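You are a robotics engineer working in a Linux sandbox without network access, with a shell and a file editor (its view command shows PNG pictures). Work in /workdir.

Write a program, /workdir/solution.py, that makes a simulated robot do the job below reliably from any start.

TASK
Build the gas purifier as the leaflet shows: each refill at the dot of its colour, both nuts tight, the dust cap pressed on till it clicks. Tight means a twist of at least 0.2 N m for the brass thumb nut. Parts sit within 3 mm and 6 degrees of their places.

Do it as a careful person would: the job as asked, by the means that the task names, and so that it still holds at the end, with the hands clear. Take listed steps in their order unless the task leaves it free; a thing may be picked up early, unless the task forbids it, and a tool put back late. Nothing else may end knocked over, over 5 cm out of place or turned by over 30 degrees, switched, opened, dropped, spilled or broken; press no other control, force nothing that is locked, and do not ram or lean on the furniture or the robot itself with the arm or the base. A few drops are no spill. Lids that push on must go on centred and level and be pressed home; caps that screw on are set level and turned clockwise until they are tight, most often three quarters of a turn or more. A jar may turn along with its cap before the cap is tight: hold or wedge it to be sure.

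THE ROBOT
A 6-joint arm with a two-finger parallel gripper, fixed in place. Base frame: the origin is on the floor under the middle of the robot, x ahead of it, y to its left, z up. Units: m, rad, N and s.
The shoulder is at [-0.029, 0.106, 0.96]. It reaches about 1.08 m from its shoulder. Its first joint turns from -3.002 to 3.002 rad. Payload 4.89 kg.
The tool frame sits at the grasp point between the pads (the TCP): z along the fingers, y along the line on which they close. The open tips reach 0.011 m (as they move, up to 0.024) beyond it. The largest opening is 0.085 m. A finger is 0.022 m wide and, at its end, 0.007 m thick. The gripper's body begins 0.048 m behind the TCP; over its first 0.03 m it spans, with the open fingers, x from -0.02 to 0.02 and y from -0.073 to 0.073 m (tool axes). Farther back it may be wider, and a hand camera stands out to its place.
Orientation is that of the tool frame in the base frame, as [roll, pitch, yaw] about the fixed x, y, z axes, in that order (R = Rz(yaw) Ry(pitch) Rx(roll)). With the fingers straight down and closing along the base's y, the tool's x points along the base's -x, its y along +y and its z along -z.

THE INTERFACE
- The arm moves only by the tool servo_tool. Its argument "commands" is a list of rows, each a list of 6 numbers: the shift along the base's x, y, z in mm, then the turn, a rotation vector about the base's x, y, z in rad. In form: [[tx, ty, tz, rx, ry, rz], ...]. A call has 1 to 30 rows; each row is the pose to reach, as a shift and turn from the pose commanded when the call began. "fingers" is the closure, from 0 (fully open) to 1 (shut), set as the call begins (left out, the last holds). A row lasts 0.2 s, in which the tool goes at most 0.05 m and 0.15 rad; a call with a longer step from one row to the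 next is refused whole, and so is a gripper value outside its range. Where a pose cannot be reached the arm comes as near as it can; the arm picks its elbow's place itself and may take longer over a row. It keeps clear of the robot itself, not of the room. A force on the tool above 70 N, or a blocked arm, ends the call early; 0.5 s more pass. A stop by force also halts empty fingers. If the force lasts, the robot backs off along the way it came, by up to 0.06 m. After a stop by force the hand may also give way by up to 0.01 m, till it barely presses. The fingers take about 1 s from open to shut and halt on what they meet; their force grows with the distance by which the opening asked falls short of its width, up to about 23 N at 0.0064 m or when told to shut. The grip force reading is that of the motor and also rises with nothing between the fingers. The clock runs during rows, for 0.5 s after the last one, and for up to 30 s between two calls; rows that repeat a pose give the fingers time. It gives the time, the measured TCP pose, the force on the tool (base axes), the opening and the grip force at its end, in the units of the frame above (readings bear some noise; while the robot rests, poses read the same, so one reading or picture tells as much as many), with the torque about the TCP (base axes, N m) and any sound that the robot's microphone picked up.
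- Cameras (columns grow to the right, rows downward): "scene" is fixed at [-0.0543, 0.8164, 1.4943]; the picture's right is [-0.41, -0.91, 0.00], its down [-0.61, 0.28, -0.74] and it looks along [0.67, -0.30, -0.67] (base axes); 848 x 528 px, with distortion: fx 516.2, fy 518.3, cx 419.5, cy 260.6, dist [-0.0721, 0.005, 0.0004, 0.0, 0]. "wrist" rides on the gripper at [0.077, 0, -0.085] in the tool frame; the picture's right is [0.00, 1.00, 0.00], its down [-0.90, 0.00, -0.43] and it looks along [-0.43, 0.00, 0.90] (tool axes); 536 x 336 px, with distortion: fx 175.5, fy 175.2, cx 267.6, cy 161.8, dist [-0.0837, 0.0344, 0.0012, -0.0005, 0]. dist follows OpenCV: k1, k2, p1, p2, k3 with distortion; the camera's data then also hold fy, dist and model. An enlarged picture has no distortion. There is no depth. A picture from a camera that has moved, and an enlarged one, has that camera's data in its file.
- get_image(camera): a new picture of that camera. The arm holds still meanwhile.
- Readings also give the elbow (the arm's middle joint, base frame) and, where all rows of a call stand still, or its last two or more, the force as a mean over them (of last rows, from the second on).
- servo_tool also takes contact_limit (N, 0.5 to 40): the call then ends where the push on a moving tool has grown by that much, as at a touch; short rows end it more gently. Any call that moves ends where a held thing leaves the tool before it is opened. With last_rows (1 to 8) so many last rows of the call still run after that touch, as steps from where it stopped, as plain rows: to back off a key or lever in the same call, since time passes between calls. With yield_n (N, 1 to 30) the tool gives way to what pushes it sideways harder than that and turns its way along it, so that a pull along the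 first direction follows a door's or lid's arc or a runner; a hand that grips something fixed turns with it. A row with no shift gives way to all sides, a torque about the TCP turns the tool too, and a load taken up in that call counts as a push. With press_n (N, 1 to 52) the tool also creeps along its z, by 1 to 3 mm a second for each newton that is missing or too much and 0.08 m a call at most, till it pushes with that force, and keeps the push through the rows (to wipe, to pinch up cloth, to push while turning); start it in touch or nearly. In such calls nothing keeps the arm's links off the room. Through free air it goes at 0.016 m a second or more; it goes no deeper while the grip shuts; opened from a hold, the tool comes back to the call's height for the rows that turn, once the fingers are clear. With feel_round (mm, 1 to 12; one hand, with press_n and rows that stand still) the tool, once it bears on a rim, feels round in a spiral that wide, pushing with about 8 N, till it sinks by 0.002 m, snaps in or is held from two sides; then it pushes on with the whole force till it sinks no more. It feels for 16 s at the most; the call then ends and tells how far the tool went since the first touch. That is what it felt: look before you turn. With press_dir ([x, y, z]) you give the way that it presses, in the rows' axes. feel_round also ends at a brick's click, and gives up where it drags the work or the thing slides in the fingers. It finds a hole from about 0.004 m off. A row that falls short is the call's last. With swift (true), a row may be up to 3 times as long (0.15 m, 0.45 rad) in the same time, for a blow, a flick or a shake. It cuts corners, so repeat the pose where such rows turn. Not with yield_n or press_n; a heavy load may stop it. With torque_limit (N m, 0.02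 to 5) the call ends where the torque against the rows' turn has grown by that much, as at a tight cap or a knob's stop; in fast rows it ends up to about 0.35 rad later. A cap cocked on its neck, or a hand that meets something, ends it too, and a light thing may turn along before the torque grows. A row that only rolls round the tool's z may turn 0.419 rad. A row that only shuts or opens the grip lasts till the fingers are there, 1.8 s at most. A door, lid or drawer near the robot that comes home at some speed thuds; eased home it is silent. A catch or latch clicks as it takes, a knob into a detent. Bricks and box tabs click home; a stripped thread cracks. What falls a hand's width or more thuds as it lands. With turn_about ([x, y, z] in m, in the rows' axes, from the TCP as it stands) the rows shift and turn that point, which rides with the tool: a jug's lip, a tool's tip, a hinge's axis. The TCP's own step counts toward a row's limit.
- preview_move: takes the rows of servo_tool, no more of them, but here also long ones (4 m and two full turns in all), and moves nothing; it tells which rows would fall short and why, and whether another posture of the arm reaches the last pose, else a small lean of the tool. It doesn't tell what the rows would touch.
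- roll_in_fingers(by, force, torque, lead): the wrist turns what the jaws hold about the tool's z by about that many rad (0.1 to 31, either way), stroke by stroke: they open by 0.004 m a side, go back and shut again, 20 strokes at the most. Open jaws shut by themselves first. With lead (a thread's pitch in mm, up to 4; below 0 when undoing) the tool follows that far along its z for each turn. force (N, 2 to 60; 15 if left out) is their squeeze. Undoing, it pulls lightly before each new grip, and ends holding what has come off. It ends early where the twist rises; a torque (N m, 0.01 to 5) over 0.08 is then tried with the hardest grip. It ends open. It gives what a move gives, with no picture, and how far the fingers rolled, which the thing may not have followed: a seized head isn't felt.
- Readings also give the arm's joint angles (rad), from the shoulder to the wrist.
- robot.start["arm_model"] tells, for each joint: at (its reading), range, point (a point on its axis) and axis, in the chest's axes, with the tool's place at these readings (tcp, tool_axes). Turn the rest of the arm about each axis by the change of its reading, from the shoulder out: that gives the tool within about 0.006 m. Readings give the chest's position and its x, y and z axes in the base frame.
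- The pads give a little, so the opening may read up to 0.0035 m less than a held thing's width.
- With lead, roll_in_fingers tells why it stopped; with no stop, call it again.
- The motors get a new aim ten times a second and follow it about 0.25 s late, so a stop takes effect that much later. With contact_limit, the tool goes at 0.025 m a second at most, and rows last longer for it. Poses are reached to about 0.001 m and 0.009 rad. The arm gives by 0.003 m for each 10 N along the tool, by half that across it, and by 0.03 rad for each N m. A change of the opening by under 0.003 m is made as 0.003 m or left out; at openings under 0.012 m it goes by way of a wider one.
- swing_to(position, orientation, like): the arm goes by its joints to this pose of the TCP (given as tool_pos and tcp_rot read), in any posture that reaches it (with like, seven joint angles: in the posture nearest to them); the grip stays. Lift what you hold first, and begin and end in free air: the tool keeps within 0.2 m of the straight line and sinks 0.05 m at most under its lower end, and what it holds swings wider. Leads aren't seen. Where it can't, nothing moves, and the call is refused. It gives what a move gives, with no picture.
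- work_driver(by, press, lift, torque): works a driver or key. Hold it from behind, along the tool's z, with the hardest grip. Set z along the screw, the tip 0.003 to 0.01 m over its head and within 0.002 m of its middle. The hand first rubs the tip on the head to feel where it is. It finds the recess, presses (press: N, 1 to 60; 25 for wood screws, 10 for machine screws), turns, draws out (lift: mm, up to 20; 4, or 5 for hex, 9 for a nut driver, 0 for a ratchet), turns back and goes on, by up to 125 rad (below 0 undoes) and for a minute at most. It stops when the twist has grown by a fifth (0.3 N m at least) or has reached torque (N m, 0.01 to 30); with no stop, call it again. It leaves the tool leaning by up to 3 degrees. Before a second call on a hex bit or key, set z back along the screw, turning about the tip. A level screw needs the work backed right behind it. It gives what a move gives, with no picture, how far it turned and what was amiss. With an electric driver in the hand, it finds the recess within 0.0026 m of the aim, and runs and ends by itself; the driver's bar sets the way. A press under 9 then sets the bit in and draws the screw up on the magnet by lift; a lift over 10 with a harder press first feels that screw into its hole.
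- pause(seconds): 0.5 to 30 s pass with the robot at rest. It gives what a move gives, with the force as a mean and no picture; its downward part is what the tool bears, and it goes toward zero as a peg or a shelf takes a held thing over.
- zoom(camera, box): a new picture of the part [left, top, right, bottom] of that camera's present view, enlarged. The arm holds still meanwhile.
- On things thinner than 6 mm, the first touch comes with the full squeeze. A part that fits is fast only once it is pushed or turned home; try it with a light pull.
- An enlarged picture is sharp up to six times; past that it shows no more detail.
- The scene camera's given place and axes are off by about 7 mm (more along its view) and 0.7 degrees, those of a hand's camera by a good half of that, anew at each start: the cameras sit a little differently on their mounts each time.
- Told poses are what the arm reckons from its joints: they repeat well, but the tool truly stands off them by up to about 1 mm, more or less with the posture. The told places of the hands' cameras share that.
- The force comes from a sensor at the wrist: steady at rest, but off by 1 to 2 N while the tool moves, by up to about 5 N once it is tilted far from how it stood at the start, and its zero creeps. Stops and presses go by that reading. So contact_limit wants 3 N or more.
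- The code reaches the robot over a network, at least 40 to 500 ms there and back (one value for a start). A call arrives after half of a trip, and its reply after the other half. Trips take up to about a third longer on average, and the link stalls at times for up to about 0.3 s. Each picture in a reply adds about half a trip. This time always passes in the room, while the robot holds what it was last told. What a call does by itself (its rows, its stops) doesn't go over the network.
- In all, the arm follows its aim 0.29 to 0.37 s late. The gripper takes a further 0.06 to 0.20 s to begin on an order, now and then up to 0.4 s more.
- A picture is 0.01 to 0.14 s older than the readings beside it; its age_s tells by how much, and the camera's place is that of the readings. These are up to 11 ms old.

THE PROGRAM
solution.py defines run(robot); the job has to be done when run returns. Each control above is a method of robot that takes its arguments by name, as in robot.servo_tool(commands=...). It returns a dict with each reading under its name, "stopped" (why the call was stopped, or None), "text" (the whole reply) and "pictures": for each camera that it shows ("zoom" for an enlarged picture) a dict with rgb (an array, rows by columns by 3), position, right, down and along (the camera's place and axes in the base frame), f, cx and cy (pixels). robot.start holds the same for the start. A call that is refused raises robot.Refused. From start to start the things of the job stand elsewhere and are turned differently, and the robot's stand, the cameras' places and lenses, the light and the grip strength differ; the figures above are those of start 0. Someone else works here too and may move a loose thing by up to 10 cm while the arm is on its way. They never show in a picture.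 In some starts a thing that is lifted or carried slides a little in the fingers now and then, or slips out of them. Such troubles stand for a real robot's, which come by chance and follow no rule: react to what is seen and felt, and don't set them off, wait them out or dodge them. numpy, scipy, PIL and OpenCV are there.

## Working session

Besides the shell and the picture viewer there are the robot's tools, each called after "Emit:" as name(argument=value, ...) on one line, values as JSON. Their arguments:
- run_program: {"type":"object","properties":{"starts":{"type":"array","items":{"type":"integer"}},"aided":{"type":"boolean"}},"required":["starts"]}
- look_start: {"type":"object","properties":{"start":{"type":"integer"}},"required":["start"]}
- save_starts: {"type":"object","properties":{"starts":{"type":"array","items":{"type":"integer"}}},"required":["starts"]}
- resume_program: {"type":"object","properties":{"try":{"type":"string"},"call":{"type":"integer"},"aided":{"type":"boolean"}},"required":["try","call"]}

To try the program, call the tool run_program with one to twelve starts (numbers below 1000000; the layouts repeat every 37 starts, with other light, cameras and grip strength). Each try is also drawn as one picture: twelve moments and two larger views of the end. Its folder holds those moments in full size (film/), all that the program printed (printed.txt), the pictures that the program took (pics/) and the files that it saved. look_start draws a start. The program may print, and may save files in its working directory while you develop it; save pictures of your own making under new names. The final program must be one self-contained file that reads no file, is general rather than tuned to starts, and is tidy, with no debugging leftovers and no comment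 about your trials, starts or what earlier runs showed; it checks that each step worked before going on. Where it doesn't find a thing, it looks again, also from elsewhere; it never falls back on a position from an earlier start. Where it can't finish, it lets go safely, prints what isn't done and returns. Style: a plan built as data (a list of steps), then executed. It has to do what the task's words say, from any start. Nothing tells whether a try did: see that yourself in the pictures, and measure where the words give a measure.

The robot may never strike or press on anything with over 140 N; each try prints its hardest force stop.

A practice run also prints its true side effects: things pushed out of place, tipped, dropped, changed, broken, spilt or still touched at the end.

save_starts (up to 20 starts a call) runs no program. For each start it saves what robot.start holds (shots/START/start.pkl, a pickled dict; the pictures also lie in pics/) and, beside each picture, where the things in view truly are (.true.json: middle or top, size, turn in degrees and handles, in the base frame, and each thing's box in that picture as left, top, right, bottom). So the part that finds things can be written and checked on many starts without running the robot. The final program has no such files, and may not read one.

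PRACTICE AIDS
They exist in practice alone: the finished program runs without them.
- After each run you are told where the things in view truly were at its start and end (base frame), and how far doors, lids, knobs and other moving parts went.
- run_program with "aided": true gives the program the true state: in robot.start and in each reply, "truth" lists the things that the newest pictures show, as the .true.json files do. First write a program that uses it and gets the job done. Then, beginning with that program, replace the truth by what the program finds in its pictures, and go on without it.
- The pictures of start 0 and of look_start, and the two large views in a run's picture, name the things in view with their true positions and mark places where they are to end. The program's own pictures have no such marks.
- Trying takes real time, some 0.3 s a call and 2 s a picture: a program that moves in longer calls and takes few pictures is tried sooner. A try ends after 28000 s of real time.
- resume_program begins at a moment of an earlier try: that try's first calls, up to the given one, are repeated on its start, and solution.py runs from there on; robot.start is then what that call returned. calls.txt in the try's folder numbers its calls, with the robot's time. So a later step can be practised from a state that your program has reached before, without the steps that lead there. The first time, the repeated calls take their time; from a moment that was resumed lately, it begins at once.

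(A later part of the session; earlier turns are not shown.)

Emit:
run_program(starts=[0,1,2,4], aided=true)

```text
start 0: the program ran to its end; ended at 401 s after 286 calls; force stops 0; side effects: none; picture: runs/033_start0/film.png
truly, at the start (base frame, m): purifier base middle [0.662, 0.518, 0.838], turned 160.0 degrees; red seal ring middle [0.316, 0.699, 0.768], turned -48.0 degrees; bronze frit middle [0.368, 0.745, 0.768], turned -48.0 degrees; blue moisture refill middle [0.569, 0.732, 0.794], turned -38.0 degrees; clear sleeve middle [0.893, 0.386, 0.809], turned 33.0 degrees; sleeve head middle [0.779, 0.374, 0.772], turned 81.0 degrees; red seal ring middle [0.366, 0.643, 0.768], turned -48.0 degrees; bronze frit middle [0.418, 0.689, 0.768], turned -48.0 degrees; green oxygen refill middle [0.494, 0.809, 0.794], turned -31.0 degrees; clear sleeve middle [0.989, 0.42, 0.801], turned 163.0 degrees; sleeve head middle [0.859, 0.308, 0.772], turned -45.0 degrees; red seal ring middle [0.416, 0.587, 0.768], turned -48.0 degrees; bronze frit middle [0.468, 0.634, 0.768], turned -48.0 degrees; black hydrocarbon refill middle [0.517, 0.755, 0.794], turned 144.0 degrees; clear sleeve middle [0.929, 0.48, 0.801], turned -27.0 degrees; sleeve head middle [0.912, 0.255, 0.772], turned -45.0 degrees
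truly, at the end (base frame, m): purifier base middle [0.662, 0.518, 0.838], turned 160.0 degrees; red seal ring middle [0.315, 0.698, 0.768], turned -45.0 degrees; bronze frit middle [0.368, 0.745, 0.768], turned -48.0 degrees; blue moisture refill middle [0.569, 0.732, 0.794], turned -38.0 degrees; clear sleeve middle [0.893, 0.386, 0.809], turned 33.0 degrees; sleeve head middle [0.779, 0.374, 0.772], turned 81.0 degrees; red seal ring middle [0.365, 0.643, 0.768], turned -54.0 degrees; bronze frit middle [0.418, 0.69, 0.768], turned -48.0 degrees; green oxygen refill middle [0.494, 0.808, 0.794], turned -31.0 degrees; clear sleeve middle [0.989, 0.42, 0.801], turned 163.0 degrees; sleeve head middle [0.859, 0.308, 0.772], turned -45.0 degrees; red seal ring middle [0.416, 0.586, 0.768], turned -55.0 degrees; bronze frit middle [0.466, 0.636, 0.771], turned -68.0 degrees; black hydrocarbon refill middle [0.516, 0.755, 0.794], turned 144.0 degrees; clear sleeve middle [0.929, 0.48, 0.801], turned -27.0 degrees; sleeve head middle [0.912, 0.255, 0.772], turned -45.0 degrees
Traceback (most recent call last):
  File "solution.py", line 1954, in run
    for k in (6,9): log('STEP',k); B.fetch(PLAN[k],0); B.bring(PLAN[k]); PLAN[k].action(B,PLAN[k])
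                                                       ~~~~~~~^^^^^^^^^
  File "solution.py", line 1723, in bring
    self.travel(shifted(self.hand_at(high), -40 * MM * self.base.pose[:3, 1]))
    ~~~~~~~~~~~^^^^^^^^^^^^^^^^^^^^^^^^^^^^^^^^^^^^^^^^^^^^^^^^^^^^^^^^^^^^^^^
  File "solution.py", line 1297, in travel
    self.go(*self.bench.route(self.arm.tool, tool, max(self.arm.opening, opening or 0), self.load, self.grip),
    ~~~~~~~^^^^^^^^^^^^^^^^^^^^^^^^^^^^^^^^^^^^^^^^^^^^^^^^^^^^^^^^^^^^^^^^^^^^^^^^^^^^^^^^^^^^^^^^^^^^^^^^^^^
  File "solution.py", line 1294, in go
    raise Trouble(stopped)
<run_path>.Trouble: stopped in row 6: the held thing left the tool; the commanded pose is now the measured one

start 1: the program ran to its end; ended at 439 s after 303 calls; force stops 0; side effects: none; picture: runs/033_start1/film.png
truly, at the start (base frame, m): purifier base middle [0.61, 0.444, 0.838], turned 62.0 degrees; red seal ring middle [0.29, 0.66, 0.768], turned -46.0 degrees; bronze frit middle [0.34, 0.709, 0.768], turned -46.0 degrees; blue moisture refill middle [0.527, 0.649, 0.794], turned 17.0 degrees; clear sleeve middle [0.781, 0.565, 0.801], turned -138.0 degrees; sleeve head middle [0.771, 0.325, 0.772], turned -45.0 degrees; red seal ring middle [0.342, 0.606, 0.768], turned -46.0 degrees; bronze frit middle [0.393, 0.655, 0.768], turned -46.0 degrees; green oxygen refill middle [0.463, 0.77, 0.794], turned 170.0 degrees; clear sleeve middle [0.964, 0.375, 0.801], turned -93.0 degrees; sleeve head middle [0.824, 0.272, 0.772], turned -45.0 degrees; red seal ring middle [0.395, 0.552, 0.768], turned -46.0 degrees; bronze frit middle [0.445, 0.601, 0.768], turned -46.0 degrees; black hydrocarbon refill middle [0.48, 0.711, 0.794], turned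 -70.0 degrees; clear sleeve middle [0.919, 0.302, 0.809], turned 71.0 degrees; sleeve head middle [0.877, 0.219, 0.772], turned -45.0 degrees
truly, at the end (base frame, m): purifier base middle [0.61, 0.444, 0.838], turned 62.0 degrees; red seal ring middle [0.29, 0.659, 0.768], turned -45.0 degrees; bronze frit middle [0.34, 0.708, 0.768], turned -46.0 degrees; blue moisture refill middle [0.527, 0.649, 0.794], turned 17.0 degrees; clear sleeve middle [0.781, 0.565, 0.801], turned -138.0 degrees; sleeve head middle [0.771, 0.325, 0.772], turned -45.0 degrees; red seal ring middle [0.338, 0.609, 0.768], turned -52.0 degrees; bronze frit middle [0.393, 0.655, 0.768], turned -46.0 degrees; green oxygen refill middle [0.463, 0.77, 0.794], turned 171.0 degrees; clear sleeve middle [0.964, 0.375, 0.801], turned -93.0 degrees; sleeve head middle [0.824, 0.272, 0.772], turned -45.0 degrees; red seal ring middle [0.395, 0.552, 0.768], turned -54.0 degrees; bronze frit middle [0.64, 0.505, 0.795], turned 96.0 degrees; black hydrocarbon refill middle [0.64, 0.504, 0.836], turned -37.0 degrees; clear sleeve middle [0.919, 0.302, 0.809], turned 71.0 degrees; sleeve head middle [0.877, 0.219, 0.772], turned -45.0 degrees

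start 2: the program ran to its end; ended at 481 s after 337 calls; force stops 0; side effects: none; picture: runs/033_start2/film.png
truly, at the start (base frame, m): purifier base middle [0.656, 0.51, 0.838], turned -65.0 degrees; red seal ring middle [0.331, 0.699, 0.768], turned -45.0 degrees; bronze frit middle [0.38, 0.749, 0.768], turned -45.0 degrees; blue moisture refill middle [0.55, 0.706, 0.794], turned -45.0 degrees; clear sleeve middle [0.98, 0.431, 0.801], turned -121.0 degrees; sleeve head middle [0.802, 0.398, 0.772], turned -118.0 degrees; red seal ring middle [0.384, 0.646, 0.768], turned -45.0 degrees; bronze frit middle [0.433, 0.695, 0.768], turned -45.0 degrees; green oxygen refill middle [0.468, 0.822, 0.794], turned -36.0 degrees; clear sleeve middle [0.806, 0.541, 0.801], turned 76.0 degrees; sleeve head middle [0.859, 0.308, 0.772], turned -45.0 degrees; red seal ring middle [0.437, 0.593, 0.768], turned -45.0 degrees; bronze frit middle [0.486, 0.642, 0.768], turned -45.0 degrees; black hydrocarbon refill middle [0.509, 0.778, 0.794], turned 168.0 degrees; clear sleeve middle [0.936, 0.32, 0.809], turned -101.0 degrees; sleeve head middle [0.912, 0.255, 0.772], turned -45.0 degrees
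truly, at the end (base frame, m): purifier base middle [0.656, 0.51, 0.838], turned -65.0 degrees; red seal ring middle [0.332, 0.698, 0.768], turned -45.0 degrees; bronze frit middle [0.38, 0.748, 0.768], turned -45.0 degrees; blue moisture refill middle [0.55, 0.706, 0.794], turned -45.0 degrees; clear sleeve middle [0.98, 0.431, 0.801], turned -121.0 degrees; sleeve head middle [0.802, 0.398, 0.772], turned -118.0 degrees; red seal ring middle [0.385, 0.646, 0.768], turned -51.0 degrees; bronze frit middle [0.434, 0.695, 0.768], turned -45.0 degrees; green oxygen refill middle [0.468, 0.822, 0.794], turned -36.0 degrees; clear sleeve middle [0.806, 0.541, 0.801], turned 76.0 degrees; sleeve head middle [0.859, 0.308, 0.772], turned -45.0 degrees; red seal ring middle [0.438, 0.593, 0.768], turned -52.0 degrees; bronze frit middle [0.688, 0.451, 0.795], turned -20.0 degrees; black hydrocarbon refill middle [0.687, 0.451, 0.836], turned 54.0 degrees; sleeve head middle [0.912, 0.255, 0.772], turned -45.0 degrees; teal clamp bar middle [0.754, 0.206, 0.767], turned -58.0 degrees

start 4: the program ran to its end; ended at 517 s after 337 calls; force stops 0; side effects: none; picture: runs/033_start4/film.png
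truly, at the start (base frame, m): purifier base middle [0.52, 0.537, 0.838], turned 68.0 degrees; red seal ring middle [0.214, 0.728, 0.768], turned -47.0 degrees; bronze frit middle [0.265, 0.776, 0.768], turned -47.0 degrees; blue moisture refill middle [0.472, 0.739, 0.794], turned 176.0 degrees; clear sleeve middle [0.735, 0.592, 0.801], turned 8.0 degrees; sleeve head middle [0.7, 0.396, 0.772], turned -45.0 degrees; red seal ring middle [0.266, 0.673, 0.768], turned -47.0 degrees; bronze frit middle [0.316, 0.722, 0.768], turned -47.0 degrees; green oxygen refill middle [0.29, 0.946, 0.786], turned 86.0 degrees; clear sleeve middle [0.902, 0.39, 0.801], turned 156.0 degrees; sleeve head middle [0.753, 0.343, 0.772], turned -45.0 degrees; red seal ring middle [0.317, 0.619, 0.768], turned -47.0 degrees; bronze frit middle [0.368, 0.667, 0.768], turned -47.0 degrees; black hydrocarbon refill middle [0.426, 0.813, 0.794], turned 161.0 degrees; clear sleeve middle [0.749, 0.481, 0.809], turned 126.0 degrees; sleeve head middle [0.806, 0.29, 0.772], turned -45.0 degrees
truly, at the end (base frame, m): purifier base middle [0.52, 0.537, 0.838], turned 68.0 degrees; red seal ring middle [0.216, 0.728, 0.77], turned -36.0 degrees; bronze frit middle [0.265, 0.776, 0.768], turned -46.0 degrees; blue moisture refill middle [0.473, 0.739, 0.794], turned 176.0 degrees; clear sleeve middle [0.735, 0.592, 0.801], turned 8.0 degrees; sleeve head middle [0.7, 0.396, 0.772], turned -45.0 degrees; red seal ring middle [0.266, 0.673, 0.768], turned -45.0 degrees; bronze frit middle [0.316, 0.721, 0.768], turned -46.0 degrees; green oxygen refill middle [0.29, 0.946, 0.786], turned 86.0 degrees; sleeve head middle [0.753, 0.343, 0.772], turned -45.0 degrees; red seal ring middle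 [0.317, 0.618, 0.768], turned -45.0 degrees; bronze frit middle [0.542, 0.601, 0.795], turned 11.0 degrees; black hydrocarbon refill middle [0.542, 0.601, 0.836], turned -100.0 degrees; clear sleeve middle [0.749, 0.481, 0.809], turned 126.0 degrees; sleeve head middle [0.806, 0.29, 0.772], turned -45.0 degrees; teal clamp bar middle [0.668, 0.258, 0.772], turned -45.0 degrees
```

```bash
cd /workdir; ls; ls src; wc -l src/*
```

```text
build.sh
dev.sh
g.py
lg.sh
m1.py
m2.py
m3.py
maps
mont.py
mz.py
off.py
pics
rect.py
runs
seq.py
shots
show.py
solution.py
src
src_old31
start0
t1.py
v
10_geometry.py
20_things.py
30_arm.py
40_views.py
45_fitting.py
50_planning.py
55_depth.py
60_finding.py
62_search.py
65_scout.py
70_handler.py
75_builder.py
80_plan.py
dev_aided.py
dev_ckpt.py
dev_collect.py
dev_log.py
dev_run.py
dev_survey.py
dev_x.py
explore_lib.py
   194 src/10_geometry.py
   155 src/20_things.py
   171 src/30_arm.py
   124 src/40_views.py
   118 src/45_fitting.py
   220 src/50_planning.py
    99 src/55_depth.py
    34 src/60_finding.py
   151 src/62_search.py
   212 src/65_scout.py
   168 src/70_handler.py
   196 src/75_builder.py
    23 src/80_plan.py
    66 src/dev_aided.py
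    34 src/dev_ckpt.py
    39 src/dev_collect.py
    22 src/dev_log.py
    19 src/dev_run.py
    37 src/dev_survey.py
    36 src/dev_x.py
    45 src/explore_lib.py
  2163 total
```

```bash
cd /workdir; cat lg.sh; ./lg.sh '033_*' 'RING|lift|shaken|back|home' 200 | head -120
```

```text
#!/bin/bash
# lg.sh RUNPATTERN [egrep pattern]
for d in /workdir/runs/$1; do echo "== $(basename $d)"; grep -v -E " (near|far|round|calview)#" $d/log.txt | grep -E "${2:-.}" | sed 's/np.float64//g' | cut -c1-${3:-230}; done
== 033_start0
  47.2 RING 0
  90.7 lift#25 (35.5, 5.5, 1) [39.80 33.50 35.10] [10.50 6.10 0.07] LEFT LEFT2
  98.8 shaken#26 35.10 0.03 None
 100.6 back 10.40 35.10 0.00 stopped in row 6: the force on the tool 
 103.4 home#27 0.78 [-1.00 0.73 0.03]
 114.5 lift#28 (37, 5.5, 1) [39.40 39.40 36.30] [6.50 3.97 0.07] LEFT LEFT2
 122.6 shaken#29 36.30 0.10 None
 124.6 back 9.80 36.30 0.50 stopped in row 7: the force on the tool 
 126.8 home#30 0.77 [-0.65 0.03 0.01]
 137.7 lift#31 (35.5, 5.5, 3) [38.60 34.70 34.30] [8.60 0.60 0.10] LEFT None
 145.8 shaken#32 34.30 0.13 None
 148.0 back 9.70 34.30 0.00 stopped in row 8: the force on the tool 
 150.4 home#33 0.76 [-0.24 0.04 -0.03]
 162.1 lift#34 (37, 5.5, 3) [38.20 38.20 36.70] [4.90 3.37 0.10] LEFT LEFT2
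 170.2 shaken#35 36.70 0.10 None
 172.4 back 9.20 36.70 0.70 stopped in row 8: the force on the tool 
 174.8 home#36 0.76 [-0.34 -0.35 0.08]
 174.8 RING 1
 194.3 lift#41 (37, 5.5, 1) [39.80 37.40 35.90] [5.80 5.13 0.03] LEFT LEFT2
 202.4 shaken#42 35.90 0.07 None
 204.2 back 10.50 35.90 0.10 stopped in row 6: the force on the tool 
 206.6 home#43 0.78 [-0.15 0.18 -0.06]
 217.7 lift#44 (35.5, 5.5, 3) [39.40 34.70 33.90] [10.00 1.13 0.00] LEFT None
 225.8 shaken#45 33.90 0.10 None
 228.1 back 10.20 33.90 0.00 stopped in row 8: the force on the tool 
 230.5 home#46 0.83 [0.19 0.24 -0.08]
 241.1 lift#47 (37, 5.5, 3) [39.40 37.80 36.70] [3.50 3.23 0.07] LEFT LEFT2
 249.2 shaken#48 36.70 0.07 None
 250.9 back 9.10 36.70 0.00 stopped in row 6: the force on the tool 
 253.3 home#49 0.83 [0.38 0.23 -0.02]
 265.1 lift#50 (35.5, 5.5, 1) [38.60 38.60 34.30] [8.60 8.10 0.03] None LEFT2
 273.1 shaken#51 34.30 0.07 None
 274.8 back 10.20 34.70 0.20 stopped in row 6: the force on the tool 
 277.3 home#52 0.78 [-0.23 0.52 -0.05]
 277.3 RING 2
 298.1 lift#57 (35.5, 5.5, 3) [39.40 34.70 34.30] [9.10 0.63 0.07] LEFT None
 306.2 shaken#58 34.30 0.10 None
 308.3 back 9.60 34.30 0.00 stopped in row 8: the force on the tool 
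 310.8 home#59 0.73 [-0.07 -0.51 -0.11]
 322.3 lift#60 (37, 5.5, 3) [38.20 42.90 36.70] [4.90 2.90 0.07] LEFT LEFT2
 330.4 shaken#61 36.70 0.07 None
 332.3 back 9.30 36.70 0.30 stopped in row 6: the force on the tool 
 334.7 home#62 0.76 [-0.85 0.09 -0.01]
 346.0 lift#63 (35.5, 5.5, 1) [38.20 32.80 35.50] [8.50 5.80 0.13] LEFT LEFT2
 354.1 shaken#64 35.50 0.10 None
 356.0 back 9.70 35.50 0.30 stopped in row 7: the force on the tool 
 358.4 home#65 0.75 [-1.02 0.31 -0.05]
 370.0 lift#66 (37, 5.5, 1) [38.20 38.60 36.70] [3.30 4.30 0.03] None LEFT2
 378.1 shaken#67 36.30 0.07 None
 380.2 back 8.70 36.70 0.10 stopped in row 8: the force on the tool 
 382.6 home#68 0.73 [-0.63 -0.06 -0.07]
== 033_start1
  51.5 RING 0
 103.2 lift#25 (35.5, 5.5, 1) [39.50 34.80 34.40] [10.40 0.70 0.03] LEFT None
 111.5 shaken#26 34.40 0.03 None
 113.6 back 9.70 34.40 0.00 stopped in row 8: the force on the tool 
 116.2 home#27 0.73 [-0.14 -0.10 -0.01]
 127.9 lift#28 (37, 5.5, 1) [39.10 38.00 35.90] [5.70 5.53 0.07] LEFT LEFT2
 136.2 shaken#29 35.90 0.07 None
 138.1 back 8.80 35.90 0.20 stopped in row 7: the force on the tool 
 140.7 home#30 0.73 [-0.47 0.24 -0.04]
 152.3 lift#31 (35.5, 5.5, 3) [39.10 34.40 33.60] [10.30 0.57 0.07] LEFT None
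 160.6 shaken#32 36.90 0.07 None
 162.8 back 9.20 34.80 0.00 stopped in row 8: the force on the tool 
 165.2 home#33 0.74 [-0.21 0.15 -0.01]
 176.1 lift#34 (37, 5.5, 3) [38.80 37.60 36.90] [3.90 3.03 0.03] LEFT LEFT2
 184.4 shaken#35 36.90 0.00 None
 186.4 back 8.90 36.90 0.10 stopped in row 7: the force on the tool 
 189.0 home#36 0.73 [0.10 -0.03 0.08]
 189.0 RING 1
 209.7 lift#41 (37, 5.5, 1) [39.50 39.10 36.50] [6.20 5.87 0.03] LEFT LEFT2
 218.1 shaken#42 35.90 0.10 None
 220.2 back 8.50 36.50 0.00 stopped in row 8: the force on the tool 
 222.8 home#43 0.74 [-0.51 0.19 -0.03]
 234.8 lift#44 (35.5, 5.5, 3) [39.50 35.20 33.60] [10.80 6.77 0.03] LEFT LEFT2
 243.1 shaken#45 34.80 0.07 None
 245.5 back 2.10 34.80 0.10 None
 248.0 home#46 0.36 [0.42 0.09 -0.07]
 248.0 RING 2
 268.8 lift#51 (35.5, 5.5, 3) [38.80 35.20 34.40] [8.20 0.90 0.03] LEFT None
 277.1 shaken#52 34.40 0.03 None
 279.4 back 8.90 34.40 0.10 stopped in row 9: the force on the tool 
 282.0 home#53 0.74 [-0.29 0.07 -0.03]
 293.5 lift#54 (37, 5.5, 3) [38.80 38.00 46.40] [4.40 4.00 0.10] LEFT LEFT2
 301.8 shaken#55 37.60 0.13 None
 304.0 back 8.30 37.60 0.10 stopped in row 8: the force on the tool 
 306.3 home#56 0.75 [-0.47 0.22 -0.08]
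 318.4 lift#57 (35.5, 5.5, 1) [38.80 38.00 34.40] [7.90 8.03 0.03] LEFT LEFT2
 326.7 shaken#58 34.40 0.07 None
 328.6 back 8.70 34.40 0.10 stopped in row 7: the force on the tool 
 331.2 home#59 0.74 [-0.43 0.38 -0.12]
 343.6 lift#60 (37, 5.5, 1) [38.80 37.60 36.50] [4.20 3.73 0.07] LEFT LEFT2
 351.9 shaken#61 36.50 0.03 None
 353.9 back 8.40 36.50 0.10 stopped in row 7: the force on the tool 
 356.5 home#62 0.73 [0.04 -0.31 -0.07]
== 033_start2
  50.5 RING 0
  95.9 lift#25 (35.5, 5.5, 1) [39.60 35.50 35.30] [15.90 1.57 0.33] LEFT None
 104.3 shaken#26 34.80 0.10 None
 106.4 back 10.40 34.80 0.10 stopped in row 7: the force on the tool 
 109.0 home#27 0.75 [0.01 -0.21 -0.06]
 121.2 lift#28 (37, 5.5, 1) [39.60 39.60 36.70] [7.80 8.93 0.10] None LEFT2
 129.6 shaken#29 36.70 0.07 None
 131.4 back 9.20 36.70 0.10 stopped in row 6: the force on the tool 
 133.9 home#30 0.73 [0.37 -0.80 -0.05]
 146.1 lift#31 (35.5, 5.5, 3) [39.60 35.30 34.80] [15.30 0.53 0.03] LEFT None
 154.6 shaken#32 34.80 0.07 None
 156.9 back 10.00 34.80 0.10 stopped in row 8: the force on the tool 
 159.2 home#33 0.76 [0.05 -0.11 -0.05]
 170.7 lift#34 (37, 5.5, 3) [39.10 38.40 36.70] [7.60 7.40 0.03] None LEFT2
 179.0 shaken#35 36.70 0.07 None
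 181.3 back 8.90 36.70 0.10 stopped in row 8: the force on the tool 
 183.9 home#36 0.81 [0.47 0.38 -0.09]
 183.9 RING 1
 204.8 lift#41 (37, 5.5, 1) [39.60 37.70 36.00] [11.40 8.63 0.10] LEFT LEFT2
 213.3 shaken#42 36.00 0.03 None
 215.7 back 9.20 36.00 0.00 stopped in row 9: the force on the tool 
 218.4 home#43 0.73 [-0.24 -0.08 -0.08]
 230.5 lift#44 (35.5, 5.5, 3) [39.60 34.80 34.80] [16.50 0.57 0.60] LEFT None
```

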